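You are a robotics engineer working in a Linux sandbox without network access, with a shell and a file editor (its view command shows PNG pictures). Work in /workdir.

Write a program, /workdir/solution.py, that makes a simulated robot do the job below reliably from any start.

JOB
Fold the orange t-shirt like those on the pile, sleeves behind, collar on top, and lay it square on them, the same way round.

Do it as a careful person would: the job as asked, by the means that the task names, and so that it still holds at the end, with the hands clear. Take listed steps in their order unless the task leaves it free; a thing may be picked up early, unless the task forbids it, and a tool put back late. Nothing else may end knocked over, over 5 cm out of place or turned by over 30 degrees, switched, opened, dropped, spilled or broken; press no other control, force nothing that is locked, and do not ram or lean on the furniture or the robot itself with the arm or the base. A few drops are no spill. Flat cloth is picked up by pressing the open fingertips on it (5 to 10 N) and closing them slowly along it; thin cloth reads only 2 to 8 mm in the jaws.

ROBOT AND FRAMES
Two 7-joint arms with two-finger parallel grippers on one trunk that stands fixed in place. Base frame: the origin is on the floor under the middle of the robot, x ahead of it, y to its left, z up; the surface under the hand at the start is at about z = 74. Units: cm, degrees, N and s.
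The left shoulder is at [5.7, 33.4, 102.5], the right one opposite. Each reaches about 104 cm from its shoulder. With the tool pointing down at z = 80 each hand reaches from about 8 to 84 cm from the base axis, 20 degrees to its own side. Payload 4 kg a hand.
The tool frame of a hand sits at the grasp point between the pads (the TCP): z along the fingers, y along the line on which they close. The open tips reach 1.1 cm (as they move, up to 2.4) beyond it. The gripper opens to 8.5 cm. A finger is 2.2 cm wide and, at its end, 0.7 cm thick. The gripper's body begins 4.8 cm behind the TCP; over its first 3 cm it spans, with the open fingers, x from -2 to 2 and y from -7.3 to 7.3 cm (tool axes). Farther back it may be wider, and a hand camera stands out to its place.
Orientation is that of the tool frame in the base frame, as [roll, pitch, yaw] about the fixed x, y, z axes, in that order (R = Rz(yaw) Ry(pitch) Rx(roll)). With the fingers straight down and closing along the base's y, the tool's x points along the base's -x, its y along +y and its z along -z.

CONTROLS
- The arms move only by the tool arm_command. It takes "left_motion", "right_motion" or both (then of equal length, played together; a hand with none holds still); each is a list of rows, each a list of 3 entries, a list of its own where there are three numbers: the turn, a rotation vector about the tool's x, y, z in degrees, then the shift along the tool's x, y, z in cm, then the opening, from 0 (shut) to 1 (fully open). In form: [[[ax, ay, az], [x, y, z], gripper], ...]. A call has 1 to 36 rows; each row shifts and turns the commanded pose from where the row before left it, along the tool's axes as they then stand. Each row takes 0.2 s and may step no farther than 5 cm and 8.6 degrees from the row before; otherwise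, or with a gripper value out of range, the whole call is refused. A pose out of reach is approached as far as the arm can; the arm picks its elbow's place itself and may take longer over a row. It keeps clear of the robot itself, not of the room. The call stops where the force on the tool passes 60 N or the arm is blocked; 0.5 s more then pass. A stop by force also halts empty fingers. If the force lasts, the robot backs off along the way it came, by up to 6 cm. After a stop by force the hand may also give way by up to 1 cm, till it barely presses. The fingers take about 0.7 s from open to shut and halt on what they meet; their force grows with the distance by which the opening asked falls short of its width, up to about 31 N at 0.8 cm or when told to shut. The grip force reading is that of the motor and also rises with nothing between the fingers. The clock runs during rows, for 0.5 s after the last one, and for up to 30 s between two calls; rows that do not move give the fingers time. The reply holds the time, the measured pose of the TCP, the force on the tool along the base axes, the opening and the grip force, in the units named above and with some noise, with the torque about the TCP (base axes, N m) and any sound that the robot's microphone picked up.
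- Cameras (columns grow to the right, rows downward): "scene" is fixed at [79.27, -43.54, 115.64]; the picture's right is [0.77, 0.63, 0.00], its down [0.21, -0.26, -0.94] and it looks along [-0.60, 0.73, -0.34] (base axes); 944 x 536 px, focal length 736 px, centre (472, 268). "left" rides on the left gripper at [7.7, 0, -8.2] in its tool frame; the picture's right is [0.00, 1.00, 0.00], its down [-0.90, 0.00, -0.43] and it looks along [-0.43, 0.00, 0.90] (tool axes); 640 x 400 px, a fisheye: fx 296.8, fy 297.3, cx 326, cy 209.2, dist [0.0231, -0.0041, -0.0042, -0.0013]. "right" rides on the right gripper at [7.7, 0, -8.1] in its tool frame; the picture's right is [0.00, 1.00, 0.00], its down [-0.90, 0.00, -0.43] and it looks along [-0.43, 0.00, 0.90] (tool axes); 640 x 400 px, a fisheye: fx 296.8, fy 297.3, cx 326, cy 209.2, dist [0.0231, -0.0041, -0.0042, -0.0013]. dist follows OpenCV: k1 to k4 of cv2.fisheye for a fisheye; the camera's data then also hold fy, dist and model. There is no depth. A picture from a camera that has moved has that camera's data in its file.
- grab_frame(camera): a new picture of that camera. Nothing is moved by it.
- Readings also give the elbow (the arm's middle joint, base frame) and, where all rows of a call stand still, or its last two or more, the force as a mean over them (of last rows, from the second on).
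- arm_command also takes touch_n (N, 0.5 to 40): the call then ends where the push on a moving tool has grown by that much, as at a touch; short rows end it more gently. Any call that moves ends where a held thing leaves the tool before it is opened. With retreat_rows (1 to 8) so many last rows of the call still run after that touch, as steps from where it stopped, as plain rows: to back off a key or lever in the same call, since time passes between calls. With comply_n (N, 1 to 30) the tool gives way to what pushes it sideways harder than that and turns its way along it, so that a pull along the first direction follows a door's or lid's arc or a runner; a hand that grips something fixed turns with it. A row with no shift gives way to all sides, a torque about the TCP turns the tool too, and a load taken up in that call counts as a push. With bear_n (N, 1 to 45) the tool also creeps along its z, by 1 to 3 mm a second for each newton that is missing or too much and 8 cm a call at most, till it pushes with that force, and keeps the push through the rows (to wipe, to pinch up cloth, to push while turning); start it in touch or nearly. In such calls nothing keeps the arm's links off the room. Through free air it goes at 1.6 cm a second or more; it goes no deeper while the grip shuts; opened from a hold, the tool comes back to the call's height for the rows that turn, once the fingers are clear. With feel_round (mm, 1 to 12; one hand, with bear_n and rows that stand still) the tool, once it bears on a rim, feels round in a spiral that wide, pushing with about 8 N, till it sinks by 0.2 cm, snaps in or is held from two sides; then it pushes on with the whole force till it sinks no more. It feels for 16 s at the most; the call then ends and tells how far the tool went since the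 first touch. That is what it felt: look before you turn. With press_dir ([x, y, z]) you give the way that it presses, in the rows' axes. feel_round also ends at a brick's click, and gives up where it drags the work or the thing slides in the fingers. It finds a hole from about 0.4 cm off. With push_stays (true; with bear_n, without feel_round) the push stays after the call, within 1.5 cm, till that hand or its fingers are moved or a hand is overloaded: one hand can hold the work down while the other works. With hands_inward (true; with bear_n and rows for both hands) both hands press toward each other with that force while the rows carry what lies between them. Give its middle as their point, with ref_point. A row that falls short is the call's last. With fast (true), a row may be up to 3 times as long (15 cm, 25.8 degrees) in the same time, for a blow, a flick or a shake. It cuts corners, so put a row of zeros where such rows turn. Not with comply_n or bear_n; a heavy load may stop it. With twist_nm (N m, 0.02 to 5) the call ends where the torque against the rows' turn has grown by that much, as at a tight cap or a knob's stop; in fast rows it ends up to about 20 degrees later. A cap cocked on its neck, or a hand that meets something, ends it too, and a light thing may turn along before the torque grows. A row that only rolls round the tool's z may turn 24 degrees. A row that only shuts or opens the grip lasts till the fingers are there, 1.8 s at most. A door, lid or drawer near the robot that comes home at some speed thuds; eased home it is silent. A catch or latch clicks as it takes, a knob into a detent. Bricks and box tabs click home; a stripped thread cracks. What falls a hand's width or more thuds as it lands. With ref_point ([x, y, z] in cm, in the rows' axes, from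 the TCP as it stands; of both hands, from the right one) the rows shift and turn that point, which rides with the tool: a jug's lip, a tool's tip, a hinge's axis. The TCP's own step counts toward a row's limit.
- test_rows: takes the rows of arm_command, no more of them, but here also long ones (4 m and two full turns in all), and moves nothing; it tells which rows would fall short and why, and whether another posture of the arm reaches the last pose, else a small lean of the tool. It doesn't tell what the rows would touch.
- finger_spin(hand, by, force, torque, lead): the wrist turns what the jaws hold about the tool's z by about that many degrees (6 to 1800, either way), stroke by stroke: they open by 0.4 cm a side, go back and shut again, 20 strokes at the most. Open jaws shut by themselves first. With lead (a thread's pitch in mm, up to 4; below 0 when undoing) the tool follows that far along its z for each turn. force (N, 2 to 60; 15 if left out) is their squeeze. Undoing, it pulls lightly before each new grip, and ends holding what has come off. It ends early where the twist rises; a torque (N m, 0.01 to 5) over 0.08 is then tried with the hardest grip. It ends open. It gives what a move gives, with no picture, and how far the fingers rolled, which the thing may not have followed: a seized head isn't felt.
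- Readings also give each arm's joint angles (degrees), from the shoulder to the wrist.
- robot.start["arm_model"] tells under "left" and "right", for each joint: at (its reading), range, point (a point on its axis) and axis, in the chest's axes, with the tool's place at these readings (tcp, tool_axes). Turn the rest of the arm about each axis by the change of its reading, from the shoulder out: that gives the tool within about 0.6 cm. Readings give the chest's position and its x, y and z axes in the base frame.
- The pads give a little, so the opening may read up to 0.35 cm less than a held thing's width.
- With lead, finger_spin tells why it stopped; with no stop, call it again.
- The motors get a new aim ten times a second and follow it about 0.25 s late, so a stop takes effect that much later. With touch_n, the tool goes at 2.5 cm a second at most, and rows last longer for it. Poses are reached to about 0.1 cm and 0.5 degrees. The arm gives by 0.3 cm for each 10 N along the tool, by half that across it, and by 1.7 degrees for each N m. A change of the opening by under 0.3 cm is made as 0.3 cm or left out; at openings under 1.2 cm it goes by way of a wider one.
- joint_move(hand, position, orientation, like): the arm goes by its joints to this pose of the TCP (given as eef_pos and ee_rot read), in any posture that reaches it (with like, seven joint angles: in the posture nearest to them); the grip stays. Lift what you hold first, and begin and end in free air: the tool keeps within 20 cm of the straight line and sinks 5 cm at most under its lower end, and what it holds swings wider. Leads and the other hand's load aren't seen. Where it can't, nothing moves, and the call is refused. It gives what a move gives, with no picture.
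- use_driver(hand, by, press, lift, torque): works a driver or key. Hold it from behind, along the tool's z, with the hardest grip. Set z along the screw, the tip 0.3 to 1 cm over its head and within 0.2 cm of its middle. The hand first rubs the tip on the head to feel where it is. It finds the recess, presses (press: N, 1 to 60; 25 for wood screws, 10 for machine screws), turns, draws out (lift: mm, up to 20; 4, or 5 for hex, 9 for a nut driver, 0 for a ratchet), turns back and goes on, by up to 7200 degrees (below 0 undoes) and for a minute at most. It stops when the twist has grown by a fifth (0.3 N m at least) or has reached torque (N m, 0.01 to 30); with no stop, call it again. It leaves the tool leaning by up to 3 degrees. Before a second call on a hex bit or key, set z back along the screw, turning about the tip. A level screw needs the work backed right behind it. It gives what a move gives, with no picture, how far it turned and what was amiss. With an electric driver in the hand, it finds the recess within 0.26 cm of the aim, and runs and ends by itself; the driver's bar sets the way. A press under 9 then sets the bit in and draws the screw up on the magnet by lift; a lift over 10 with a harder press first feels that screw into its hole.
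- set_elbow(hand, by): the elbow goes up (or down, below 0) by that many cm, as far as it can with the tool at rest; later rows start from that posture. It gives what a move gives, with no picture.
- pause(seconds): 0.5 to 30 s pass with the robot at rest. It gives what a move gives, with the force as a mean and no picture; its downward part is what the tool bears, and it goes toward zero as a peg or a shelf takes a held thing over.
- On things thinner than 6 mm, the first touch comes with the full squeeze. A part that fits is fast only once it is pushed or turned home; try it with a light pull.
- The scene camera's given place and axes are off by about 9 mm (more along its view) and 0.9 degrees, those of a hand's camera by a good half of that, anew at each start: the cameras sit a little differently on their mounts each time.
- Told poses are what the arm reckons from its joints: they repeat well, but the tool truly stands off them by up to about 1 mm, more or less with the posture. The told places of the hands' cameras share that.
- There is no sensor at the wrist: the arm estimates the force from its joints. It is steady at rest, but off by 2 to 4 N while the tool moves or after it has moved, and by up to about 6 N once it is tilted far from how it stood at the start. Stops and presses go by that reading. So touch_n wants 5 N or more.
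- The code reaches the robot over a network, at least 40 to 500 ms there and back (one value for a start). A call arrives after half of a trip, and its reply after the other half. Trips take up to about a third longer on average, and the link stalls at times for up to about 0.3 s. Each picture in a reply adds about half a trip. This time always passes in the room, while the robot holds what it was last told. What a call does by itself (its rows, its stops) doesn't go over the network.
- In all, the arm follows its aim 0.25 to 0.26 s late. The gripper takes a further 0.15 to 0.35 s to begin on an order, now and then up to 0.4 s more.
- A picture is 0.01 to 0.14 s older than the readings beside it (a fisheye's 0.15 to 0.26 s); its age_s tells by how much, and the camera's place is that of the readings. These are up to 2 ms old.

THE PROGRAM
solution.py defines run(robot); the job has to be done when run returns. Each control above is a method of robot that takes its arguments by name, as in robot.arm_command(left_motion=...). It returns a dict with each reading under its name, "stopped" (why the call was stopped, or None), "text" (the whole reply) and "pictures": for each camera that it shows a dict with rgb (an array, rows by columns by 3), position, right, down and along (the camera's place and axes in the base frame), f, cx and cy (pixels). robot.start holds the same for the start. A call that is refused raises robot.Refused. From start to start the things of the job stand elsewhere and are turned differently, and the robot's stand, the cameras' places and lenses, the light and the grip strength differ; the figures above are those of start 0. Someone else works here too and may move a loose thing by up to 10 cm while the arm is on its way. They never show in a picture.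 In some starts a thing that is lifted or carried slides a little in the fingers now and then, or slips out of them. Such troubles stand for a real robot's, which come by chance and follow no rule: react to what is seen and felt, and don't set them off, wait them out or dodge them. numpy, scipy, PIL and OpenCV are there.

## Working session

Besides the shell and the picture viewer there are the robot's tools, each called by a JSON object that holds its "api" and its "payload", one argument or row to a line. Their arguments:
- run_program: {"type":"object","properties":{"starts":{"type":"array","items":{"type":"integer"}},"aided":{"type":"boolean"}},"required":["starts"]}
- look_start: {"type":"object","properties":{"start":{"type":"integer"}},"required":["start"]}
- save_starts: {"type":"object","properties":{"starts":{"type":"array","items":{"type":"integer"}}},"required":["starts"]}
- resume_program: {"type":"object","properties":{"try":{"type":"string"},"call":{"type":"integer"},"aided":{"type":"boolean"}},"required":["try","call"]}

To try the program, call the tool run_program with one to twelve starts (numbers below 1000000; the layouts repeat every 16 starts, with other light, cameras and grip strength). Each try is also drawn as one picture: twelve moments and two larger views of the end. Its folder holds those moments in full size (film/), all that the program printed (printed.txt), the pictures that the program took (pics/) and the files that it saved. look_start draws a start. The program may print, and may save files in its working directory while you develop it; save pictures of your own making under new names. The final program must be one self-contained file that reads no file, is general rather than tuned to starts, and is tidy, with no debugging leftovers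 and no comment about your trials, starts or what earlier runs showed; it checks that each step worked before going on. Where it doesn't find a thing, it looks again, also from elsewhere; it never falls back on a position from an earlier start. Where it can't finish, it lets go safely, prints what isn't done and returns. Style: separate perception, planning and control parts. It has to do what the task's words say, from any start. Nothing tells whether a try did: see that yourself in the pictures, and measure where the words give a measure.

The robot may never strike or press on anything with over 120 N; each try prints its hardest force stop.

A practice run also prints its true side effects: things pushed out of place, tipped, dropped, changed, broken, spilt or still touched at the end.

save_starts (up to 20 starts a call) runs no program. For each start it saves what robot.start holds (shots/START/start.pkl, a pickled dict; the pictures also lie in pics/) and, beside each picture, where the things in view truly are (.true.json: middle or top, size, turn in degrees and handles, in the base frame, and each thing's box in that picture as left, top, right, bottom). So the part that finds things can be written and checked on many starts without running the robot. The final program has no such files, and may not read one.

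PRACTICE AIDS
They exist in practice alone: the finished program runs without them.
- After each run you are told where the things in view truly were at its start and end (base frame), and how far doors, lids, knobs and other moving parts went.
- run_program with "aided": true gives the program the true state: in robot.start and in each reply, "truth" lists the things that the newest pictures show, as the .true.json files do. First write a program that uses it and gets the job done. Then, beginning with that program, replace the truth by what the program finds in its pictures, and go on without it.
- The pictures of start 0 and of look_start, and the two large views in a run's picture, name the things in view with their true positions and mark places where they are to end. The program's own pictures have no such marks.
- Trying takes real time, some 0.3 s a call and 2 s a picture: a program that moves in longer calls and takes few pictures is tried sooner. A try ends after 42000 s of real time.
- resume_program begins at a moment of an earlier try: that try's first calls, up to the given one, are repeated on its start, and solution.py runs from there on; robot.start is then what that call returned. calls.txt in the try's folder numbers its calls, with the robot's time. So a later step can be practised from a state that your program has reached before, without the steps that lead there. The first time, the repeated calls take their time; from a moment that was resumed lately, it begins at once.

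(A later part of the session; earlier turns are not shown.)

```bash
cd /workdir && cat src/a_base.py src/b_see.py
```

```text
"""Folds a loose T-shirt like those on the pile and lays it on them.

Both hands carry the cloth four times: they lay the shirt face down with one side
folded in, fold the other side in, fold the hem up to the shoulders, and turn the
parcel over onto the pile.

Lengths are in cm and angles in degrees, in the base frame. The file has four
parts: geometry, perception, planning and control; run() at the end joins them.
"""
from dataclasses import dataclass, field, replace
from itertools import combinations, product

import cv2
import numpy as np
from scipy import ndimage, optimize, stats
from scipy.spatial.transform import Rotation

HANDS = ("left", "right")
SIGN = {"left": 1, "right": -1}
TIP = 2.4                   # the shut finger tips lie this far beyond the TCP
TABLE = 74.0                # the height of the table top
EMPTY = 0.1                 # shut jaws that read less than this hold nothing
TOLERANCE = 2.5             # how far a folded shirt may be off the pile's size and edges

# The cut of the flat shirt: (from its middle line, from the back of its neck).
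SLEEVE_TIP = np.array([25.2, 9.8])
HEM_CORNER = np.array([16.1, 42.2])
COLLAR_RISE = 1.3           # the collar's tips stand out beyond the back of the neck
LAY_DIRECTION = 90.0        # the shirt is laid across the table, its hem to the left


class Trouble(Exception):
    """A step did not work out."""


def require(condition, otherwise):
    if not condition:
        raise Trouble(otherwise)


# ---------------------------------------------------------------- geometry

def heading(angle):
    return np.array([np.cos(np.radians(angle)), np.sin(np.radians(angle))])


def bearing(vector):
    return float(np.degrees(np.arctan2(vector[1], vector[0])))


def left_of(vector):
    return np.array([-vector[1], vector[0]])


def unit(vector):
    return np.asarray(vector, float) / max(np.linalg.norm(vector), 1e-9)


def wrapped(angle, around=0.0):
    return (angle - around + 180) % 360 - 180 + around


def turn_matrix(vector):
    """The rotation matrix of a rotation vector in radians."""
    return cv2.Rodrigues(np.asarray(vector, float))[0]


def turn_vector(matrix):
    return Rotation.from_matrix(matrix).as_rotvec()


@dataclass(frozen=True)
class Frame:
    """A place and direction on the table; a runs to its right, b ahead."""
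    origin: np.ndarray
    angle: float

    @property
    def ahead(self):
        return heading(self.angle)

    @property
    def right(self):
        return -left_of(self.ahead)

    def turned(self, by):
        return Frame(self.origin, self.angle + by)

    def at(self, a, b):
        return self.origin + np.multiply.outer(a, self.right) + np.multiply.outer(b, self.ahead)

    def local(self, points):
        return (np.asarray(points) - self.origin) @ np.array([self.right, self.ahead]).T

    def crossing(self, other):
        """Where this frame's line ahead meets that of the other."""
        return self.at(0, -other.local(self.origin)[0] / (self.ahead @ other.right))


@dataclass(frozen=True)
class Pose:
    """A hand, by its shut finger tips. At yaw 0 the fingers close along y;
    lean is the way that they point off the vertical, its length the angle."""
    xy: np.ndarray
    z: float
    yaw: float
    grip: float = 0.0
    lean: np.ndarray = field(default_factory=lambda: np.zeros(2))

    @property
    def axes(self):
        lean = turn_matrix(np.radians([self.lean[1], -self.lean[0], 0]))
        return lean @ turn_matrix([0, 0, np.radians(self.yaw)]) @ np.diag([-1.0, 1.0, -1.0])

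    @property
    def tip(self):
        return np.array([*self.xy, self.z])

    @property
    def tcp(self):
        return self.tip - TIP * self.axes[:, 2]

    def shifted(self, by=(0, 0), up=0.0, **changes):
        return replace(self, xy=self.xy + np.asarray(by), z=self.z + up, **changes)

    def toward(self, other, share):
        return Pose(*(mine + (theirs - mine) * share
                      for mine, theirs in zip(vars(self).values(), vars(other).values())))

    @staticmethod
    def from_reading(reading, hand, near_yaw=0.0, grip=1.0):
        axes = Rotation.from_euler("xyz", reading[hand + "_ee_rot"], degrees=True).as_matrix()
        lean = np.degrees(np.arccos(np.clip(-axes[2, 2], -1, 1))) * unit(axes[:2, 2])
        upright = turn_matrix(np.radians([lean[1], -lean[0], 0])).T @ axes
        tip = np.array(reading[hand + "_eef_pos"]) + TIP * axes[:, 2]
        return Pose(tip[:2], tip[2], wrapped(bearing(-upright[:, 0]), near_yaw), grip, lean)


def steps_between(start, goal, stride):
    """How many rows it takes from one pose to the next."""
    turn = np.hypot(goal.yaw - start.yaw, np.linalg.norm(goal.lean - start.lean))
    return max(1, int(np.ceil(max(np.linalg.norm(goal.tcp - start.tcp) / stride, turn / 7.5))))


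class Arm:
    """The kinematics of one arm, from the model that the robot gives."""

    def __init__(self, start, hand):
        model, chest = start["arm_model"][hand], np.array(start["chest position"])
        self.rest = np.radians(model["at"])
        self.limits = np.radians(model["range"])
        self.points = np.array(model["point"]) + chest
        self.joint_axes = np.array([unit(axis) for axis in model["axis"]])
        self.tcp = np.array(model["tcp"]) + chest
        self.tool = Rotation.from_matrix(np.array(model["tool_axes"]).T).as_matrix()
        self.shoulder = np.array([*self.points[0, :2], self.points[1, 2]])
        self.upper = np.linalg.norm(self.points[3] - self.points[1])
        self.fore = np.linalg.norm(self.points[5] - self.points[3])
        self.hand = np.linalg.norm(self.tcp - self.points[5]) + TIP

    def forward(self, joints):
        """The TCP, the tool's axes and the Jacobian (metres and radians)."""
        turn, shift, points, axes = np.eye(3), np.zeros(3), [], []
        for point, axis, angle in zip(self.points, self.joint_axes, joints - self.rest):
            points.append(turn @ point + shift)
            axes.append(turn @ axis)
            own = turn_matrix(axis * angle)
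            shift = shift + turn @ (point - own @ point)
            turn = turn @ own
        tcp = turn @ self.tcp + shift
        linear = np.cross(axes, tcp - np.array(points)) / 100
        return tcp, turn @ self.tool, np.hstack([linear, axes]).T

    def solve(self, joints, pose, swivel=None):
        """Joints for a pose: by the least change, as the robot follows rows,
        or else with the upper arm rolled to swivel."""
        goal, axes = pose.tcp, pose.axes
        for _ in range(8 if swivel is None else 60):
            tcp, tool, jacobian = self.forward(joints)
            miss = np.r_[(goal - tcp) / 100, turn_vector(axes @ tool.T)]
            if swivel is not None:
                jacobian = np.vstack([jacobian, np.eye(7)[2]])
                miss = np.r_[miss, np.radians(swivel) - joints[2]]
            if np.abs(miss).max() < 1e-3:
                break
            change = jacobian.T @ np.linalg.solve(jacobian @ jacobian.T + 1e-4 * np.eye(len(miss)), miss)
            joints = joints + change * min(1.0, 0.2 / np.abs(change).max())
        return joints

    def posture(self, pose, swivel):
        """An elbow-up posture for a pose."""
        azimuth = np.radians(bearing(pose.xy - self.shoulder[:2])) * self.joint_axes[0, 2]
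        joints = np.array([azimuth, *np.radians([30, 0, 85, 0, 65, 0])])
        tool = self.forward(joints)[1]
        joints[6] = turn_vector(pose.axes @ tool.T) @ self.forward(joints)[2][3:, 6]
        joints = self.solve(joints, pose, swivel)
        return np.radians(wrapped(np.degrees(joints)))

    def slack(self, joints):
        """How far the joints are from their ends; the rolling ones count less."""
        room = np.minimum(joints - self.limits[:, 0], self.limits[:, 1] - joints)
        return float(np.degrees(room * [0.15, 1, 0.15, 2, 0.3, 1.5, 0.5]).min())

    def eased(self, pose, free=None):
        """The pose, leant till the arm is neither stretched nor cramped.
        It leans mainly along the direction free."""
        outward = unit(pose.xy - self.shoulder[:2])
        way = outward
        if free is not None:
            across = left_of(free)
            way = unit(free * (free @ outward) + 0.3 * across * (across @ outward))
        sense = 0
        for _ in range(90):
            wrist = pose.tip - self.hand * pose.axes[:, 2] - self.shoulder
            span = np.linalg.norm(wrist)
            cosine = (span ** 2 + self.fore ** 2 - self.upper ** 2) / (2 * span * self.fore)
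            slope = np.arcsin(wrist[2] / span) - np.arccos(np.clip(cosine, -1, 1))
            forearm = np.r_[unit(wrist[:2]) * np.cos(slope), np.sin(slope)]
            bend = np.degrees(np.arccos(forearm @ pose.axes[:, 2]))
            need = 1 if span > self.upper + self.fore - 2.6 or bend > 102 else -1 if span < 27 else 0
            if need == 0 or need == -sense:
                break
            sense = need
            pose = replace(pose, lean=pose.lean + need * way)
        return pose


# -------------------------------------------------------------- perception

CELL = 1 / 6                # the size of a pixel in a top view
MAP_X, MAP_Y = 100.0, 60.0  # the far left corner of a top view
MAP_SHAPE = (540, 720)


def places(pixels):
    """Places on the table for (column, row) pixels of a top view."""
    return np.array([MAP_X, MAP_Y]) - CELL * np.asarray(pixels, float)[..., ::-1]


GRID = places(np.stack(np.meshgrid(np.arange(MAP_SHAPE[1]), np.arange(MAP_SHAPE[0])), -1))


def balanced(rgb):
    """A hand camera's picture without its colour cast, judged by the dark gripper at its foot."""
    foot = np.float32(rgb[-70:, 100:-100]).reshape(-1, 3)
    gripper = foot[foot.sum(1) <= np.percentile(foot.sum(1), 35)].mean(0) / [1.06, 1.0, 0.94] + 1e-3
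    return np.float32(rgb * np.clip(gripper.mean() / gripper, 0.8, 1.25))


class Photo:
    """A fisheye picture from a hand's camera."""

    def __init__(self, hand, picture, mount_error):
        self.hand, self.rgb = hand, balanced(picture["rgb"])
        self.told_position = np.array(picture["position"])
        self.told_axes = Rotation.from_matrix(
            np.array([picture[axis] for axis in ("right", "down", "along")]).T).as_matrix()
        self.focal = np.array([picture["f"], picture["fy"]])
        self.centre = np.array([picture["cx"], picture["cy"]])
        self.distortion = np.r_[1.0, picture["dist"]]
        self.remount(mount_error)

    def remount(self, error):
        """Corrects the camera's pose by a shift and a turn along its own axes."""
        self.position = self.told_position + self.told_axes @ error[:3]
        self.axes = self.told_axes @ turn_matrix(np.radians(error[3:]))

    def sight(self, points, z):
        """The lines of sight to places at height z, in the camera's axes."""
        return (np.concatenate([points, np.full_like(points[..., :1], z)], -1) - self.position) @ self.axes

    def top_view(self, z):
        """The picture as laid on the plane at height z, and how well it shows each place."""
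        sight = self.sight(GRID, z)
        aside = np.hypot(sight[..., 0], sight[..., 1]) + 1e-9
        angle = np.arctan2(aside, sight[..., 2])
        radius = angle * np.polynomial.polynomial.polyval(angle ** 2, self.distortion)
        across, down = sight[..., 0] * radius / aside, sight[..., 1] * radius / aside
        columns, rows = (self.centre[k] + self.focal[k] * along for k, along in enumerate((across, down)))
        image = cv2.remap(self.rgb, columns.astype(np.float32), rows.astype(np.float32), cv2.INTER_LINEAR)
        clear_of_fingers = (down < 0.08) | ((np.abs(across) < 0.22) & (down < 0.5))
        usable = (rows > 2) & (radius < 0.98) & clear_of_fingers
        feather = np.minimum(cv2.distanceTransform(np.uint8(usable), cv2.DIST_L2, 3) * CELL / 2, 1)
        steepness = (self.position[2] - z) / np.linalg.norm(sight, axis=-1)
        return image, feather ** 0.1 * steepness


def matched_sights(photos):
    """Pairs of lines of sight (photo, line, photo, line) that show the same spot."""
    sift, spots = cv2.SIFT_create(contrastThreshold=0.012), []
    for photo in photos:
        image, quality = photo.top_view(TABLE)
        usable = cv2.erode(np.uint8(quality > 0.6), np.ones((13, 13)))
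        found, looks = sift.detectAndCompute(np.uint8(image.mean(-1).clip(0, 255)), usable)
        spots.append((places([spot.pt for spot in found]), looks) if len(found) > 1 else None)
    pairs = []
    for first, second in combinations(range(len(photos)), 2):
        if spots[first] is None or spots[second] is None:
            continue
        (here, own), (there, other) = spots[first], spots[second]
        for best, next_best in cv2.BFMatcher().knnMatch(own, other, k=2):
            one, two = here[best.queryIdx], there[best.trainIdx]
            if best.distance < 0.7 * next_best.distance and np.linalg.norm(one - two) < 6:
                pairs.append((first, unit(photos[first].sight(one, TABLE)),
                              second, unit(photos[second].sight(two, TABLE))))
    return pairs


def mount_errors(photos):
    """How each camera sits on its mount, so that lines of sight to the same spot meet.
    The photos are corrected accordingly."""
    pairs = matched_sights(photos)
    require(len(pairs) >= 60, "the pictures have too little in common to align the cameras")
    first, one, second, two = map(np.array, zip(*pairs))

    def gaps(errors):
        for photo in photos:
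            photo.remount(errors.reshape(2, 6)[HANDS.index(photo.hand)])
        position, axes = np.array([p.position for p in photos]), np.array([p.axes for p in photos])
        ray, other = np.einsum("nij,nj->ni", axes[first], one), np.einsum("nij,nj->ni", axes[second], two)
        base = position[second] - position[first]
        normal = np.cross(ray, other)
        normal /= np.linalg.norm(normal, axis=1)[:, None] + 1e-9
        return np.r_[(base * normal).sum(1) / 0.12, errors / 0.6]

    errors = np.zeros(12)
    for scale in (5.0, 1.0):
        errors = optimize.least_squares(gaps, errors, loss="cauchy", f_scale=scale).x
    gaps(errors)
    return dict(zip(HANDS, errors.reshape(2, 6)))


def disc(radius):
    size = 2 * round(radius / CELL) + 1
    return cv2.getStructuringElement(cv2.MORPH_ELLIPSE, (size, size))


def pieces(mask, least):
    """The connected parts of a mask with at least that area, largest first."""
    labels, count = ndimage.label(cv2.morphologyEx(np.uint8(mask), cv2.MORPH_OPEN, disc(0.35)))
    areas = np.bincount(labels.ravel(), minlength=count + 1)[1:] * CELL ** 2
    return [labels == k + 1 for k in np.argsort(-areas) if areas[k] >= least]


class TopView:
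    """Photos merged on a level plane, each place from the steepest view of it."""

    def __init__(self, photos, z):
        images, qualities = map(np.array, zip(*(photo.top_view(z) for photo in photos)))
        weights = qualities[..., None] ** 30
        self.quality = qualities.max(0)
        self.seen = self.quality > 0.4
        self.rgb = np.float32((images * weights).sum(0) / (weights.sum(0) + 1e-30))
        red, green, blue = cv2.split(cv2.GaussianBlur(self.rgb, (0, 0), 0.8) + 1)
        self.warmth = (red - blue) / (red + blue)
        self.yellowness = (green - blue) / np.maximum(red - blue, 1)
        least = np.maximum(0.06, 0.4 * cv2.dilate(self.warmth, disc(0.5)))
        self.orange = self.seen & (self.warmth > least) & (red > 0.9 * green)

    def shows(self, mask):
        return self.seen[ndimage.binary_dilation(mask, iterations=3)].all()


class Shape:
    """A piece of cloth as seen from above."""

    def __init__(self, mask):
        self.plain, self.mask = mask, ndimage.binary_fill_holes(mask)
        self.points = GRID[self.mask]
        self.centre = self.points.mean(0)
        self.area = len(self.points) * CELL ** 2

    def extent(self, frame, start=-np.inf, end=np.inf):
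        """How far it reaches to the frame's right, between two values of b."""
        a, b = frame.local(self.points).T
        within = a[(b >= start) & (b <= end)]
        require(len(within), "the shirt's outline is not as it should be")
        return within.max()

    def edge(self, frame, start, end):
        """Its edge on the frame's right as a frame, and how far that is from straight."""
        require(end - start > 3, "the shirt's outline lacks a straight edge")
        b = np.arange(start, end, 0.5) + 0.25
        a = np.array([self.extent(frame, at - 0.25, at + 0.25) for at in b])
        misses = np.abs(a - np.polyval(stats.siegelslopes(a, b)[:2], b))
        fitting = misses <= max(0.5, np.median(misses))
        slope, offset = np.polyfit(b[fitting], a[fitting], 1)
        line = Frame(frame.at(offset + slope * b.mean(), b.mean()), frame.angle - np.degrees(np.arctan(slope)))
        return line, np.abs(a - offset - slope * b).max()

    def tip(self, angle, depth=1.5):
        """Its farthest point in a direction, centred on the last bit of cloth."""
        frame = Frame(self.centre, angle)
        a, b = frame.local(self.points).T
        return frame.at(a[b > b.max() - depth].mean(), b.max())

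    def box(self, angle):
        """The rectangle along its straight edges; the collar lies toward angle."""
        frame = Frame(self.centre, angle)
        for _ in range(3):
            right, ahead, left, back = (self.extent(frame.turned(turn)) for turn in (0, 90, 180, 270))
            sides = [self.edge(frame, -back + 2, ahead - 4)[0],
                     self.edge(frame.turned(180), -ahead + 4, back - 2)[0].turned(-180)]
            foot = self.edge(frame.turned(-90), -left + 3, right - 3)[0].turned(90)
            frame = Frame(frame.origin, np.mean([line.angle for line in (*sides, foot)]))
        right, left = (frame.local(side.origin)[0] for side in sides)
        back, ahead = frame.local(foot.origin)[1], self.extent(frame.turned(90))
        middle = frame.at((right + left) / 2, (ahead + back) / 2)
        return Box(Frame(middle, frame.angle), right - left, ahead - back)


@dataclass
class Box:
    """A folded shirt: its middle, with the collar ahead, and its size."""
    frame: Frame
    width: float
    length: float

    @property
    def corners(self):
        return self.frame.at(np.array([1, 1, -1, -1]) * self.width / 2, np.array([1, -1, -1, 1]) * self.length / 2)

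    def covers(self, margin):
        return (np.abs(self.frame.local(GRID)) < [self.width / 2 + margin, self.length / 2 + margin]).all(-1)


@dataclass
class Pile(Box):
    """The pile's top shirt, and the height of its print."""
    top: float

    def lies_square_on(self, below):
        misses = below.frame.local(self.corners) - below.frame.local(below.corners)
        return self.top > below.top + 1 and np.abs(misses).max() < TOLERANCE


@dataclass
class Table:
    """The table's near and right edges."""
    near: float
    right: float

    @property
    def mask(self):
        return (GRID[..., 0] > self.near + 0.2) & (GRID[..., 1] > self.right - 1)


def find_table(photos):
    """The edges are where the blue of the table top falls off along a whole line."""
    view = TopView(photos, TABLE)
    tops = pieces(view.seen & (view.warmth < -0.08), 400)
    require(tops, "the table is not in view")
    row, column = np.median(np.nonzero(tops[0]), axis=1).astype(int)
    blue = np.where(view.seen, view.rgb[..., 2] + 5, np.nan)

    def first_fall(band, start):
        """The first row after start across which the band grows darker."""
        falls = np.nan_to_num(band[6:] / band[:-6], nan=1.0)
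        found = np.flatnonzero(np.median(falls, axis=1)[start:] < 0.75)
        require(len(found), "the table's edge is not in view")
        return start + found[0] + 6

    right = first_fall(blue[int(30 / CELL):int(70 / CELL)].T, column)
    near = first_fall(blue[:, right - int(50 / CELL):right], row)
    return Table(*places([right, near]))


def printed_shirts(view, table):
    """The folded shirts that lie wholly in view with their print up, each with the middle of its print."""
    found = []
    for mask in pieces(view.orange & table.mask, 150):
        shape = Shape(mask)
        size = cv2.minAreaRect(np.float32(shape.points))[1]
        if shape.area < 0.8 * size[0] * size[1] or max(size) > 36 or not view.shows(shape.mask):
            continue
        inner = cv2.erode(np.uint8(shape.mask), disc(1.0)) > 0
        pale = inner & (view.warmth < 0.65 * np.median(view.warmth[inner]))
        if 15 < pale.sum() * CELL ** 2 < 0.3 * shape.area:
            found.append((shape, GRID[pale].mean(0)))
    return found


def find_pile(photos, table):
    """The pile, from all the photos that show the whole of it; the lines of sight to its print give its height."""
    guess = TABLE + 3
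    sightings = [(photo, shape, motif) for photo in photos
                 for shape, motif in printed_shirts(TopView([photo], guess), table)]
    require(sightings, "the pile is not in view")
    rough = max((shape for _, shape, _ in sightings), key=lambda shape: shape.centre[0])
    whole, gram, moment = [], np.zeros((3, 3)), np.zeros(3)
    for photo, shape, motif in sightings:
        if np.linalg.norm(shape.centre - rough.centre) < 7:
            ray = unit(np.r_[motif, guess] - photo.position)
            across = np.eye(3) - np.outer(ray, ray)
            whole, gram, moment = whole + [photo], gram + across, moment + across @ photo.position
    require(np.linalg.eigvalsh(gram)[0] > 0.05, "the pile is not seen from two sides")
    motif = np.linalg.solve(gram, moment)
    common = np.all([TopView([photo], motif[2] - 0.7).orange for photo in whole], 0)
    tops = pieces(common & ndimage.binary_dilation(rough.mask, iterations=20), 150)
    require(tops, "the views of the pile disagree")
    top = Shape(tops[0])
    box = top.box(bearing(top.centre - motif[:2]))
    return Pile(box.frame, box.width, box.length, motif[2])


def find_shirt(view, table, pile):
    """The outline of the loose shirt on the table."""
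    masks = pieces(view.orange & table.mask & ~pile.covers(0.6), 200)
    mask = min(masks, key=lambda mask: np.median(view.yellowness[mask]), default=None)
    require(mask is not None and view.shows(mask), "the loose shirt is not wholly in view")
    return Shape(mask)


def has_moved(shape, photos, table, pile):
    """Whether close-up photos disagree with an outline seen before."""
    view = TopView(photos, TABLE + 1)
    differs = (shape.plain & (view.warmth < 0.02)) | (~shape.mask & (view.warmth > 0.15))
    differs &= (view.quality > 0.78) & table.mask & ~pile.covers(4)
    differs &= cv2.dilate(np.uint8(shape.mask), disc(3.0)) > 0
    return cv2.morphologyEx(np.uint8(differs), cv2.MORPH_OPEN, disc(0.8)).sum() * CELL ** 2 > 8


@dataclass
class Heap:
    """The shirt as it was left: its lower part is turned over the chest at a slant.
    hem is the corner on top, facing along its side edge; sleeve is the bare sleeve's tip."""
    shape: Shape
    hem: Frame
    sleeve: np.ndarray


def longest_crease(view, shape):
    """The longest straight dark line inside a shape, and its length."""
    grey = cv2.GaussianBlur(view.rgb[..., 1], (0, 0), 0.8)
    darkness = cv2.morphologyEx(grey, cv2.MORPH_BLACKHAT, disc(0.8)) / (grey + 20)
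    inner = cv2.erode(np.uint8(shape.mask), disc(1.0)) > 0
    dark = inner & (darkness > np.percentile(darkness[inner], 88))
    points, weights = GRID[dark], darkness[dark]
    best = 0, None
    for angle in range(180):
        counts, edges = np.histogram(points @ heading(angle - 90), np.arange(-120, 120, 0.2))
        counts = np.convolve(counts, np.ones(3), "same")
        if counts.max() > best[0]:
            best = counts.max(), Frame(heading(angle - 90) * (edges[counts.argmax()] + 0.1), angle)
    line = best[1]
    for _ in range(3):
        a, b = line.local(points).T
        near = np.abs(a) < 0.5
        slope, offset = np.polyfit(b[near], a[near], 1, w=weights[near])
        line = Frame(line.at(offset, 0), line.angle - np.degrees(np.arctan(slope)))
    return line, len(np.unique(b[near].round()))


def find_heap(photos, table, pile):
    view = TopView(photos, TABLE + 1)
    shape = find_shirt(view, table, pile)
    line, length = longest_crease(view, shape)
    require(length >= 14, "the shirt shows no turned-over side edge")
    if line.local(shape.centre)[0] > 0:
        line = line.turned(180)
    corner = line.at(0, shape.extent(line.turned(90), 0.1, 0.5))
    sleeve = shape.tip(line.angle + 196)
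    require(abs(np.linalg.norm(corner - sleeve) - np.linalg.norm(HEM_CORNER - SLEEVE_TIP)) < 4,
            "the shirt's side does not lie stretched out from the hem to the sleeve")
    return Heap(shape, Frame(corner, line.angle), sleeve)


@dataclass
class Flat:
    """The shirt face down. The frame starts at the back of the neck and runs to the hem;
    far and near are the side edges."""
    shape: Shape
    frame: Frame
    far: Frame
    near: Frame
    hem: Frame

    @property
    def length(self):
        return self.frame.local(self.frame.crossing(self.hem))[1]

    def sides(self, b):
        """Where the near and the far edge lie at some distance from the neck."""
        level = Frame(self.frame.at(0, b), self.frame.angle + 90)
        return [self.frame.local(level.crossing(edge))[0] for edge in (self.near, self.far)]


def find_flat(photos, table, pile, near_from):
    """The shirt as laid, with its far side folded; its near edge is straight from b = near_from on."""
    shape = find_shirt(TopView(photos, TABLE + 0.5), table, pile)
    frame = Frame(shape.centre, LAY_DIRECTION)
    for _ in range(2):
        top, bottom = -shape.extent(frame.turned(-90)), shape.extent(frame.turned(90))
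        far, far_roughness = shape.edge(frame, top + 6, bottom - 4)
        frame = Frame(shape.centre, far.angle)
    middle = Frame(far.at(-pile.width / 2 - 0.5, 0), far.angle)
    a, b = middle.local(shape.points).T
    tips = []
    for side in (-1, 1):
        own = (a * side > 2) & (a * side < 9)
        tips.append(shape.points[own & (b < b[own].min(initial=np.inf) + 0.4)])
    require(all(map(len, tips)), "the collar is not to be seen")
    neck = (tips[0].mean(0) + tips[1].mean(0)) / 2 + (COLLAR_RISE - 0.25) * far.ahead
    frame = Frame(neck, far.angle)
    length = shape.extent(frame.turned(90))
    near, near_roughness = shape.edge(frame.turned(180), -length + 3, -near_from)
    hem, hem_roughness = shape.edge(frame.turned(90), -frame.local(far.origin)[0] + 2,
                                    -frame.local(near.origin)[0] - 2)
    flat = Flat(shape, frame, far, near.turned(-180), hem)
    require(max(far_roughness, near_roughness, hem_roughness) < 5 and abs(flat.length - HEM_CORNER[1]) < 5,
            "the shirt does not lie flat")
    return flat


def find_sheet(photos, table, pile):
    """The shirt with one side folded in."""
    sheet = find_flat(photos, table, pile, near_from=22)
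    near, far = sheet.sides(30)
    require(abs(near + HEM_CORNER[0]) < 4, "the shirt is not spread to its width")
    require(abs(far - pile.width / 2) < TOLERANCE + 1, "the first side is not folded in to the pile's width")
    return sheet


def find_strip(photos, table, pile):
    """The shirt with both sides folded in."""
    strip = find_flat(photos, table, pile, near_from=5)
    near, far = strip.sides(20)
    require(abs(far - near - pile.width) < TOLERANCE + 1, "the sides are not folded in to the pile's width")
    return strip


@dataclass
class Parcel:
    """The folded shirt."""
    shape: Shape
    box: Box


def find_parcel(photos, table, pile):
    shape = find_shirt(TopView(photos, TABLE + 1.2), table, pile)
    box = shape.box(LAY_DIRECTION - 180)
    require(max(abs(box.width - pile.width), abs(box.length - pile.length)) < TOLERANCE + 2,
            "the shirt is not folded to the pile's size")
    require(shape.area > 0.86 * box.width * box.length, "the folded shirt is not square")
    return Parcel(shape, box)
```

```bash
cd /workdir && cat src/c_plan.py
```

```text
# ---------------------------------------------------------------- planning

def over(xy, height, yaw, grip=0.0, lean=(0, 0)):
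    """A pose at some height over the table."""
    return Pose(np.array(xy, float), TABLE + height, yaw, grip, np.array(lean, float))


def hanging(length, pull):
    """The span and the height of a length of cloth that rises from the table.
    pull is the level force at its foot, in lengths of its own weight."""
    return pull * np.arcsinh(length / pull), np.hypot(length, pull) - pull


def swung(frame, point, fold, angle, lowest):
    """The place and height of a held point, swung a little slack about the line a = fold."""
    radius = point[0] - fold
    across, up = radius * heading(angle)
    return frame.at(fold + across * (1 if angle <= 90 else 0.85), point[1]), max(lowest, 0.9 * abs(up))


def pinches(poses):
    """The poses, raised by as much as their lean lowers a finger's edge."""
    return {hand: pose.shifted(up=0.7 * abs(np.sin(np.radians(pose.lean @ heading(pose.yaw)))))
            for hand, pose in poses.items()}


def fold_width(pile):
    """How far apart the side folds are to be; the pile's rounded edges lie outside its top."""
    return pile.width + 0.8


def workplace(table, pile):
    """Where the back of the neck is to lie: the near sleeve on the table, the far fold clear of the pile."""
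    x = min(table.near + SLEEVE_TIP[0] + 1, pile.corners[:, 0].min() - pile.width / 2 - 2.3)
    return Frame(np.array([x, max(table.right + 3, -20)]), LAY_DIRECTION)


@dataclass
class Carry:
    """Cloth is pinched by both hands, carried and let go."""
    grips: dict                 # {hand: pose}, with the fingers open on the cloth
    way: list                   # [{hand: pose}]
    away: np.ndarray            # how the opening fingers draw off
    stride: float = 3.5         # the longest row
    thickness: float = EMPTY    # the least that the jaws read with all the layers in them
    flips: tuple = (0, 180)     # the turns of the hands that will do as well
    free: np.ndarray = None     # the direction in which the hands may lean


class Planner:
    """Turns what was seen into poses that the arms can reach."""

    def __init__(self, arms):
        self.arms = arms

    def eased(self, poses, free=None):
        return {hand: self.arms[hand].eased(pose, free) for hand, pose in poses.items()}

    def abreast(self, poses, outward):
        """Reachable poses for hands side by side. The right one reaches farther;
        it leans outward, which keeps its finger tips level, and the left one with it."""
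        right = self.arms["right"].eased(poses["right"], outward)
        left = poses["left"]
        left = replace(left, lean=left.lean + outward * ((right.lean - poses["right"].lean) @ outward))
        return {"left": self.arms["left"].eased(left, left_of(outward)), "right": right}

    def survey(self, offset):
        """Views of the whole table with the hands turned three ways."""
        return [self.eased({hand: over([x, y + offset + sign * apart], height, sign * yaw, 1, (ahead, sign * out))
                            for hand, sign in SIGN.items()})
                for x, y, apart, height, yaw, ahead, out in
                ((38, 0, 20, 30, 90, 0, -18), (55, -6, 12, 32, 180, 22, 0), (40, -3, 16, 33, 270, 0, 0))]

    def shirt_views(self, centre, now):
        """Views from either side of a place, with the hands turned as they are now."""
        return [self.eased({hand: over(centre + [x, y + 15 * sign], 33, now[hand].yaw, 1)
                            for hand, sign in SIGN.items()})
                for x, y in ((0, 0), (-7, -6), (3, 8))]

    def pile_views(self, pile, now):
        """Views of the pile with the cameras ahead of the hands."""
        return [self.eased({hand: over(pile.frame.origin + [x, y + 13 * sign], height,
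                                       wrapped(180 * sign, now[hand].yaw), 1, (22, 0))
                            for hand, sign in SIGN.items()})
                for x, y, height in ((-14, 0, 27), (-18, 6, 32), (-18, -6, 32))]

    def lay_out(self, heap, table, pile):
        """Hangs the shirt by one sleeve and one hem corner, draws it flat onto
        the table, face down, and folds the held side in."""
        place = workplace(table, pile)
        hem = Frame(heap.hem.origin, wrapped(heap.hem.angle, place.angle))
        sleeve = Frame(heap.sleeve, hem.angle + 16)
        grips = {"left": over(hem.at(-1.7, -3.25), 1.1, hem.angle, 0.4),
                 "right": over(sleeve.at(-0.3, 0.5), 0.1, sleeve.angle + 92, 0.4)}
        held = {"left": HEM_CORNER - [1.2, 2.2], "right": SLEEVE_TIP - [1.4, 0]}
        taut = {"left": np.zeros(2), "right": -0.2 * place.ahead}
        slant = 9.7  # the shirt is drawn square to the line between the held points
        draw, free_sleeve = place.turned(slant).right, place.at(-SLEEVE_TIP[0], SLEEVE_TIP[1])

        def drawn(laid, lift=0.0):
            """The hands when so much of the shirt lies on the table; till the sleeve
            is down they keep back, and then they drag it straight."""
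            poses = {}
            for hand, point in held.items():
                aloft = (place.at(*point) - free_sleeve) @ draw - laid
                span, height = hanging(aloft, max(0.45 * laid, 1e-3))
                behind = np.interp(laid, [0, 9, 12, 25], [3, 10.5, 10.5, 0])
                poses[hand] = over(place.at(*point) + taut[hand] + draw * (span - aloft - behind),
                                   height + lift, place.angle + slant * (1 - laid / 30))
            return self.eased(poses)

        def folded(angle):
            return self.eased({hand: over(*swung(place, point, fold_width(pile) / 2, angle, 1.3), place.angle)
                               .shifted(taut[hand] * (1 - angle / 180)) for hand, point in held.items()})

        raised = {"left": grips["left"].shifted(up=7, grip=0), "right": grips["right"].shifted(up=5, grip=0)}
        hung = drawn(0, lift=2)
        halfway = self.eased({hand: raised[hand].toward(hung[hand], 0.5).shifted([3, 0], 4) for hand in HANDS})
        way = [raised, halfway, hung]
        way += [drawn(laid) for laid in (0, 1, 2, 4, 6, 9, 12, 16, 20, 25)]
        way += [folded(angle) for angle in (60, 90, 120, 150, 180)]
        return Carry(grips, way, -place.right)

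    def fold_side(self, sheet, table, pile):
        """Folds the near side in by its sleeve and its hem corner, a little
        farther at the hem, which will then be hidden under the chest."""
        frame, half = sheet.frame, fold_width(pile) / 2
        corner = frame.local(sheet.near.crossing(sheet.hem)) + [0.6, -2]
        sleeve = frame.local(sheet.shape.tip(frame.angle + 90)) + [0.6, 0.4]
        overhang = max(0, table.near + 1.7 - frame.at(*sleeve)[0])
        sleeve += overhang * np.array([1, 0.2])
        grips = self.eased({"left": over(frame.at(*corner), 0.1, frame.angle, 0.4),
                            "right": over(frame.at(*sleeve), 0.1, frame.angle, 0.4)}, frame.ahead)
        held = {"left": corner + [0.4, 0], "right": sleeve + [0.7, 0]}
        fold = -half + 0.5 * (sheet.sides(20)[1] - half)
        folds = {"left": fold + 1.2, "right": fold}
        way = [self.eased({hand: over(*swung(frame, point, folds[hand], angle, 1.6), frame.angle)
                           for hand, point in held.items()}, frame.ahead)
               for angle in (15, 45, 70, 90, 120, 150, 180)]
        return Carry(pinches(grips), way, frame.right, stride=3.0, free=frame.ahead)

    def fold_in_half(self, strip, table, pile):
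        """Draws the strip taut by its hem and takes that over the sleeves to the shoulders."""
        frame = strip.frame
        inset, end = 1.6, 6.0  # how far the pinches are from the hem, and at last from the neck
        near, far = strip.sides(strip.length - 2)
        apart = (far - near) / 2 - 1.8
        start, goal = {}, {}
        for hand, sign in SIGN.items():
            a = (near + far) / 2 - sign * apart
            start[hand] = np.array([a, strip.shape.extent(frame.turned(90), -a - 0.5, -a + 0.5) - inset])
        slant = np.clip(start["right"][1] - start["left"][1], -2, 2)
        for hand, sign in SIGN.items():
            goal[hand] = np.array([np.mean(strip.sides(4)) - sign * apart, end - 0.4 * sign * slant])
        span = strip.length - inset - end
        slack = np.clip(HEM_CORNER[1] + 0.2 - strip.length, 0, 3)

        def at(share, height, grip=0.0):
            return self.abreast({hand: over(frame.at(*(start[hand] * (1 - share) + share * goal[hand])), height,
                                            frame.angle + 90 + sign * 10 * (1 - share), grip,
                                            sign * (5 * frame.right - 8 * share * frame.ahead))
                                 for hand, sign in SIGN.items()}, frame.right)

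        way = [at(-slack / span, 1.8)]
        way += [at((1 - np.cos(angle)) / 2, max(2.8, 0.44 * span * np.sin(angle)))
                for angle in np.radians([35, 60, 90, 120, 150, 170, 180])]
        return Carry(pinches(at(0, 0.1, 0.58)), way, -frame.ahead, thickness=0.22, flips=(0,), free=frame.ahead)

    def stack(self, parcel, table, pile):
        """Hangs the parcel by its fold and draws it onto the pile from behind, face up, the collar trailing."""
        box, top = parcel.box, pile.top - TABLE
        fold = Frame(box.frame.at(0, -box.length / 2), wrapped(box.frame.angle + 180, LAY_DIRECTION))
        goal = Frame(pile.frame.at(0, 0.6 - box.length / 2), wrapped(pile.frame.angle))

        def at(frame, b, height, grip=0.0, lean=0.0):
            return {hand: over(frame.at(-sign * (box.width / 2 - 2.3), b), height, frame.angle + 90, grip,
                               8 * sign * frame.right + lean * frame.ahead) for hand, sign in SIGN.items()}

        def lifted(b, height, share):
            frame = Frame(fold.at(0, -b), fold.angle + share * (LAY_DIRECTION - 25 - fold.angle))
            return self.eased(at(frame, 0, height), fold.ahead)

        def draped(b, height):
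            return self.eased(at(goal, b, top + height, lean=np.interp(height, [4, 18], [22, 9])), goal.ahead)

        length = box.length
        way = [lifted(*point) for point in ((1, 3, 0), (3, 11, 0.15), (8, 19, 0.5), (13, length + top + 1, 1))]
        way += [draped(length - 2, length + 1.5)]
        way += [draped(length + 2.5, length + 1)] * 7  # a rest, till the parcel hangs still
        way += [draped(length + 1, length - 1.5), draped(length - 3, length - 3.5), draped(length - 9, 14.5),
                draped(7, 9), draped(3.7, 4.8), draped(2.4, 2.6)]
        grips = self.eased(at(fold, -1.2, 0.15, 0.5), fold.ahead)
        return Carry(pinches(grips), way, -1.5 * goal.ahead, stride=2.8, thickness=0.35, flips=(0,), free=goal.ahead)
```

```bash
cd /workdir && cat src/d_control.py
```

```text
# ----------------------------------------------------------------- control

def choose_posture(arm, path, flips):
    """The flip of the hand (0 or 180) and the first posture with which the
    arm keeps farthest from its joints' ends along a path."""
    poses = [path[0]]
    for goal in path[1:]:
        start, count = poses[-1], (steps_between(poses[-1], goal, 5.0) + 1) // 2
        poses += [start.toward(goal, (k + 1) / count) for k in range(count)]
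    best = None
    for flip, swivel in product(flips, (-10, -35, 15)):
        first = joints = arm.posture(poses[0].shifted(yaw=poses[0].yaw + flip), swivel)
        score = np.inf
        for pose in poses:
            joints = arm.solve(joints, pose.shifted(yaw=pose.yaw + flip))
            score = min(score, arm.slack(joints) - 0.03 * abs(np.degrees(joints[2]) + 15))
        if best is None or score > best[0] + 0.5:
            best = score, flip, first
    return best[1:]


def elbow_room(poses):
    """The shift of the left hand, and against it of the right one, that parts hands which are close."""
    gap = poses["left"].xy - poses["right"].xy
    return unit(gap) * np.clip(25 - np.linalg.norm(gap), 0, 7)


class Body:
    """Moves the two hands and takes their pictures."""

    def __init__(self, robot):
        self.robot = robot
        self.reading = robot.start
        self.arms = {hand: Arm(robot.start, hand) for hand in HANDS}
        self.pose = {hand: Pose.from_reading(robot.start, hand) for hand in HANDS}
        self.flip = dict.fromkeys(HANDS, 0)
        self.mounts = dict.fromkeys(HANDS, np.zeros(6))

    def holds(self, thickness=EMPTY):
        return all(self.reading[hand + "_width"] > thickness for hand in HANDS)

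    def barred(self):
        """Whether something other than slipping cloth stopped the last move."""
        return bool(self.reading["stopped"]) and "left the tool" not in self.reading["stopped"]

    def measured(self, hand, like):
        pose = Pose.from_reading(self.reading, hand, like.yaw + self.flip[hand], like.grip)
        return pose.shifted(yaw=pose.yaw - self.flip[hand])

    def nearest(self, way):
        """Which point of a way the hands are closest to."""
        return int(np.argmin([sum(np.linalg.norm(poses[hand].tip - self.pose[hand].tip) for hand in HANDS)
                              for poses in way]))

    def rows(self, way, stride):
        """Each hand's rows for a list of {hand: pose}."""
        rows = {hand: [] for hand in HANDS}
        for starts, goals in zip([self.pose] + way, way):
            count = max(steps_between(starts[hand], goals[hand], stride) for hand in HANDS)
            for hand in HANDS:
                poses = [starts[hand].toward(goals[hand], k / count) for k in range(count + 1)]
                poses = [pose.shifted(yaw=pose.yaw + self.flip[hand]) for pose in poses]
                rows[hand] += [[np.degrees(turn_vector(here.axes.T @ there.axes)).tolist(),
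                                (here.axes.T @ (there.tcp - here.tcp)).tolist(),
                                float(np.clip(there.grip, 0, 1))] for here, there in zip(poses, poses[1:])]
        return rows

    def move(self, way, stride=4.5, **options):
        """Runs through a list of {hand: pose}; tells whether the hands arrived."""
        rows = self.rows(way + way[-1:], stride)
        for first in range(0, len(rows["left"]), 36):
            self.reading = self.robot.arm_command(
                **{hand + "_motion": rows[hand][first:first + 36] for hand in HANDS}, **options)
            if self.reading["stopped"] or "out of reach" in self.reading["text"]:
                break
        self.pose, arrived = dict(way[-1]), True
        for hand, goal in way[-1].items():
            real = self.measured(hand, goal)
            if self.reading["stopped"] or np.linalg.norm(real.tip - goal.tip) > 1.0 or abs(real.yaw - goal.yaw) > 4:
                self.pose[hand], arrived = real, False
        return arrived

    def go(self, way, stride=4.5):
        require(self.move(way, stride), "the hands could not go their way")

    def go_round(self, goals):
        """Goes to the goals by a way on which the hands keep clear of each other."""
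        middle = {hand: self.pose[hand].toward(goals[hand], 0.5) for hand in HANDS}
        room = max(elbow_room(self.pose), elbow_room(goals), key=np.linalg.norm)
        height = max(pose.z for pose in middle.values())
        self.go([{hand: self.arms[hand].eased(replace(middle[hand].shifted(sign * room), z=height))
                  for hand, sign in SIGN.items()}, goals])

    def prepare(self, way, flips):
        """Brings the hands to the start of a way, in postures that suit the rest of it."""
        waiting, refusals = list(HANDS), 0
        while waiting:
            hand = waiting.pop(0)
            pose = way[0][hand]
            flip, joints = choose_posture(self.arms[hand], [poses[hand] for poses in way], flips)
            turn = Rotation.from_matrix(pose.shifted(yaw=pose.yaw + flip).axes)
            try:
                self.reading = self.robot.joint_move(
                    hand=hand, position=pose.tcp.tolist(), like=np.degrees(joints).tolist(),
                    orientation=turn.as_euler("xyz", degrees=True).tolist())
            except self.robot.Refused:
                refusals += 1
                require(refusals < 3, f"the {hand} hand finds no way to its work")
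                waiting.append(hand)
                continue
            self.flip[hand] = flip
            self.pose[hand] = pose.shifted(grip=self.pose[hand].grip)
            if self.reading["stopped"]:
                self.pose[hand] = self.measured(hand, self.pose[hand])

    def photos(self):
        """A photo from each hand, once both have come to rest."""
        self.move([self.pose])
        return [Photo(hand, self.robot.grab_frame(camera=hand)["pictures"][hand], self.mounts[hand])
                for hand in HANDS]

    def approach(self, carry):
        """Brings the open hands over their pinches."""
        stand, hover = {}, {}
        for hand, sign in SIGN.items():
            arm, now, grip = self.arms[hand], self.pose[hand], carry.grips[hand]
            stand[hand] = arm.eased(Pose(now.xy, now.z, grip.yaw, 1), carry.free)
            hover[hand] = arm.eased(grip.shifted(0.3 * sign * elbow_room(carry.grips), 13, grip=1), carry.free)
        self.prepare([stand, hover, carry.grips] + carry.way, carry.flips)
        self.go_round(hover)

    def pinch(self, grips, thickness):
        """Presses the open fingers on the cloth and shuts them; tells whether both hands hold enough of it."""
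        self.go([{hand: pose.shifted(up=4) for hand, pose in grips.items()}] * 2)
        shut = {hand: pose.shifted(grip=0) for hand, pose in grips.items()}
        return self.move([grips, grips, shut], 2.0) and self.holds(thickness)

    def follow(self, carry):
        """Carries the cloth along its way; tells whether it arrived. Where the way is barred,
        or the cloth slips from a hand before it is nearly there, it is taken back."""
        way, passed, nearly_there = carry.way, 0, False
        while passed < len(way):
            if self.move(way[passed:], carry.stride):
                passed = len(way)
            else:
                passed = max(passed + 1, min(self.nearest(way) + 1, len(way) - 1))
                nearly_there = passed >= len(way) - 2
            if self.barred() or not (self.holds() or nearly_there):
                start = {hand: pose.shifted(up=1.5, grip=0) for hand, pose in carry.grips.items()}
                self.go(way[:passed - 1][::-1] + [start], carry.stride)
                return False
        return True

    def let_go(self, away=0.0, free=None):
        """Opens the fingers a little, draws them off the cloth and lifts them."""
        steps = ((0.75, 0, 0.22), (1.5, 0, 0.45), (1.9, 0.5, 0.45), (2.2, 1, 0.45), (2.5, 9, 0.45))
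        self.move([{hand: self.arms[hand].eased(self.pose[hand].shifted(out * away, up, grip=grip), free)
                    for hand in HANDS} for out, up, grip in steps])

    def stand_down(self):
        """Lowers what the hands may still hold, lets go of it and lifts them clear."""
        if any(pose.grip < 0.1 for pose in self.pose.values()):
            self.move([{hand: replace(pose, z=min(pose.z, TABLE + 4)) for hand, pose in self.pose.items()}],
                      2.0, touch_n=10)
        if any(pose.z < TABLE + 12 or pose.grip < 0.1 for pose in self.pose.values()):
            self.let_go()


class Job:
    """The steps of the job. Each ends with a look that checks it and gives the next one its start."""

    def __init__(self, robot):
        self.body = Body(robot)
        self.planner = Planner(self.body.arms)
        self.table = self.pile = self.shirt = None

    def look(self, finder, views, photos=()):
        """What the finder makes of the photos; as long as it fails, the next view is added to them."""
        photos, views = list(photos), list(views)
        while True:
            if photos:
                try:
                    return finder(photos)
                except Trouble:
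                    if not views:
                        raise
            self.body.go_round(views.pop(0))
            photos += self.body.photos()

    def look_at_shirt(self, finder, centre, photos=()):
        self.shirt = self.look(lambda taken: finder(taken, self.table, self.pile),
                               self.planner.shirt_views(centre, self.body.pose), photos)

    def look_at_pile(self):
        return self.look(lambda taken: find_pile(taken, self.table),
                         self.planner.pile_views(self.pile, self.body.pose))

    def reach(self, finder, plan):
        """Brings the hands over the shirt and gives the plan; looks anew where the shirt was moved meanwhile."""
        for looks_left in (2, 1, 0):
            carry = plan(self.shirt, self.table, self.pile)
            self.body.approach(carry)
            if not (looks_left and has_moved(self.shirt.shape, self.body.photos(), self.table, self.pile)):
                return carry
            self.look_at_shirt(finder, self.shirt.shape.centre)

    def carry(self, finder, plan):
        """Pinches the shirt and carries it as planned. After a miss it looks anew and presses a little harder."""
        for attempt in range(4):
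            if attempt:
                self.body.let_go()
                self.look_at_shirt(finder, self.shirt.shape.centre)
            carry = self.reach(finder, plan)
            grips = {hand: pose.shifted(up=-0.1 * attempt) for hand, pose in carry.grips.items()}
            if self.body.pinch(grips, carry.thickness if attempt < 2 else EMPTY) and self.body.follow(carry):
                self.body.let_go(carry.away, carry.free)
                return
        raise Trouble("the fingers get no hold of the cloth")

    def take_stock(self):
        """Aligns the cameras and finds the table, the pile and the shirt."""
        photos, offsets = [], [0, -9, 9]
        while self.pile is None:
            views = self.planner.survey(offsets.pop(0))
            self.body.prepare(views, (0,))
            for poses in views:
                self.body.go([poses])
                photos += self.body.photos()
            try:
                self.body.mounts = mount_errors(photos)
                self.table = find_table(photos)
                self.pile = find_pile(photos, self.table)
            except Trouble:
                if not offsets:
                    raise
        self.look_at_shirt(find_heap, workplace(self.table, self.pile).at(-8, 20), photos)

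    def lay_flat(self):
        self.carry(find_heap, self.planner.lay_out)
        self.look_at_shirt(find_sheet, workplace(self.table, self.pile).at(0, 20))

    def fold_side(self):
        self.carry(find_sheet, self.planner.fold_side)
        self.look_at_shirt(find_strip, self.shirt.frame.at(0, 20))

    def fold_in_half(self):
        self.carry(find_strip, self.planner.fold_in_half)
        self.pile = self.look_at_pile()
        self.look_at_shirt(find_parcel, self.shirt.frame.at(0, 12))

    def stack(self):
        self.carry(find_parcel, self.planner.stack)
        require(self.look_at_pile().lies_square_on(self.pile), "the shirt does not lie square on the pile")


def run(robot):
    job = Job(robot)
    steps = [("find the shirt and the pile", job.take_stock),
             ("lay the shirt flat and fold its first side in", job.lay_flat),
             ("fold its second side in", job.fold_side),
             ("fold it in half", job.fold_in_half),
             ("lay it square on the pile", job.stack)]
    for number, (_, step) in enumerate(steps):
        try:
            step()
        except (Trouble, ValueError, robot.Refused) as trouble:
            print(f"Stopped, as {trouble}. Not done: " + "; ".join(name for name, _ in steps[number:]) + ".")
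            job.body.stand_down()
            return
    print("The shirt lies folded on the pile.")
```

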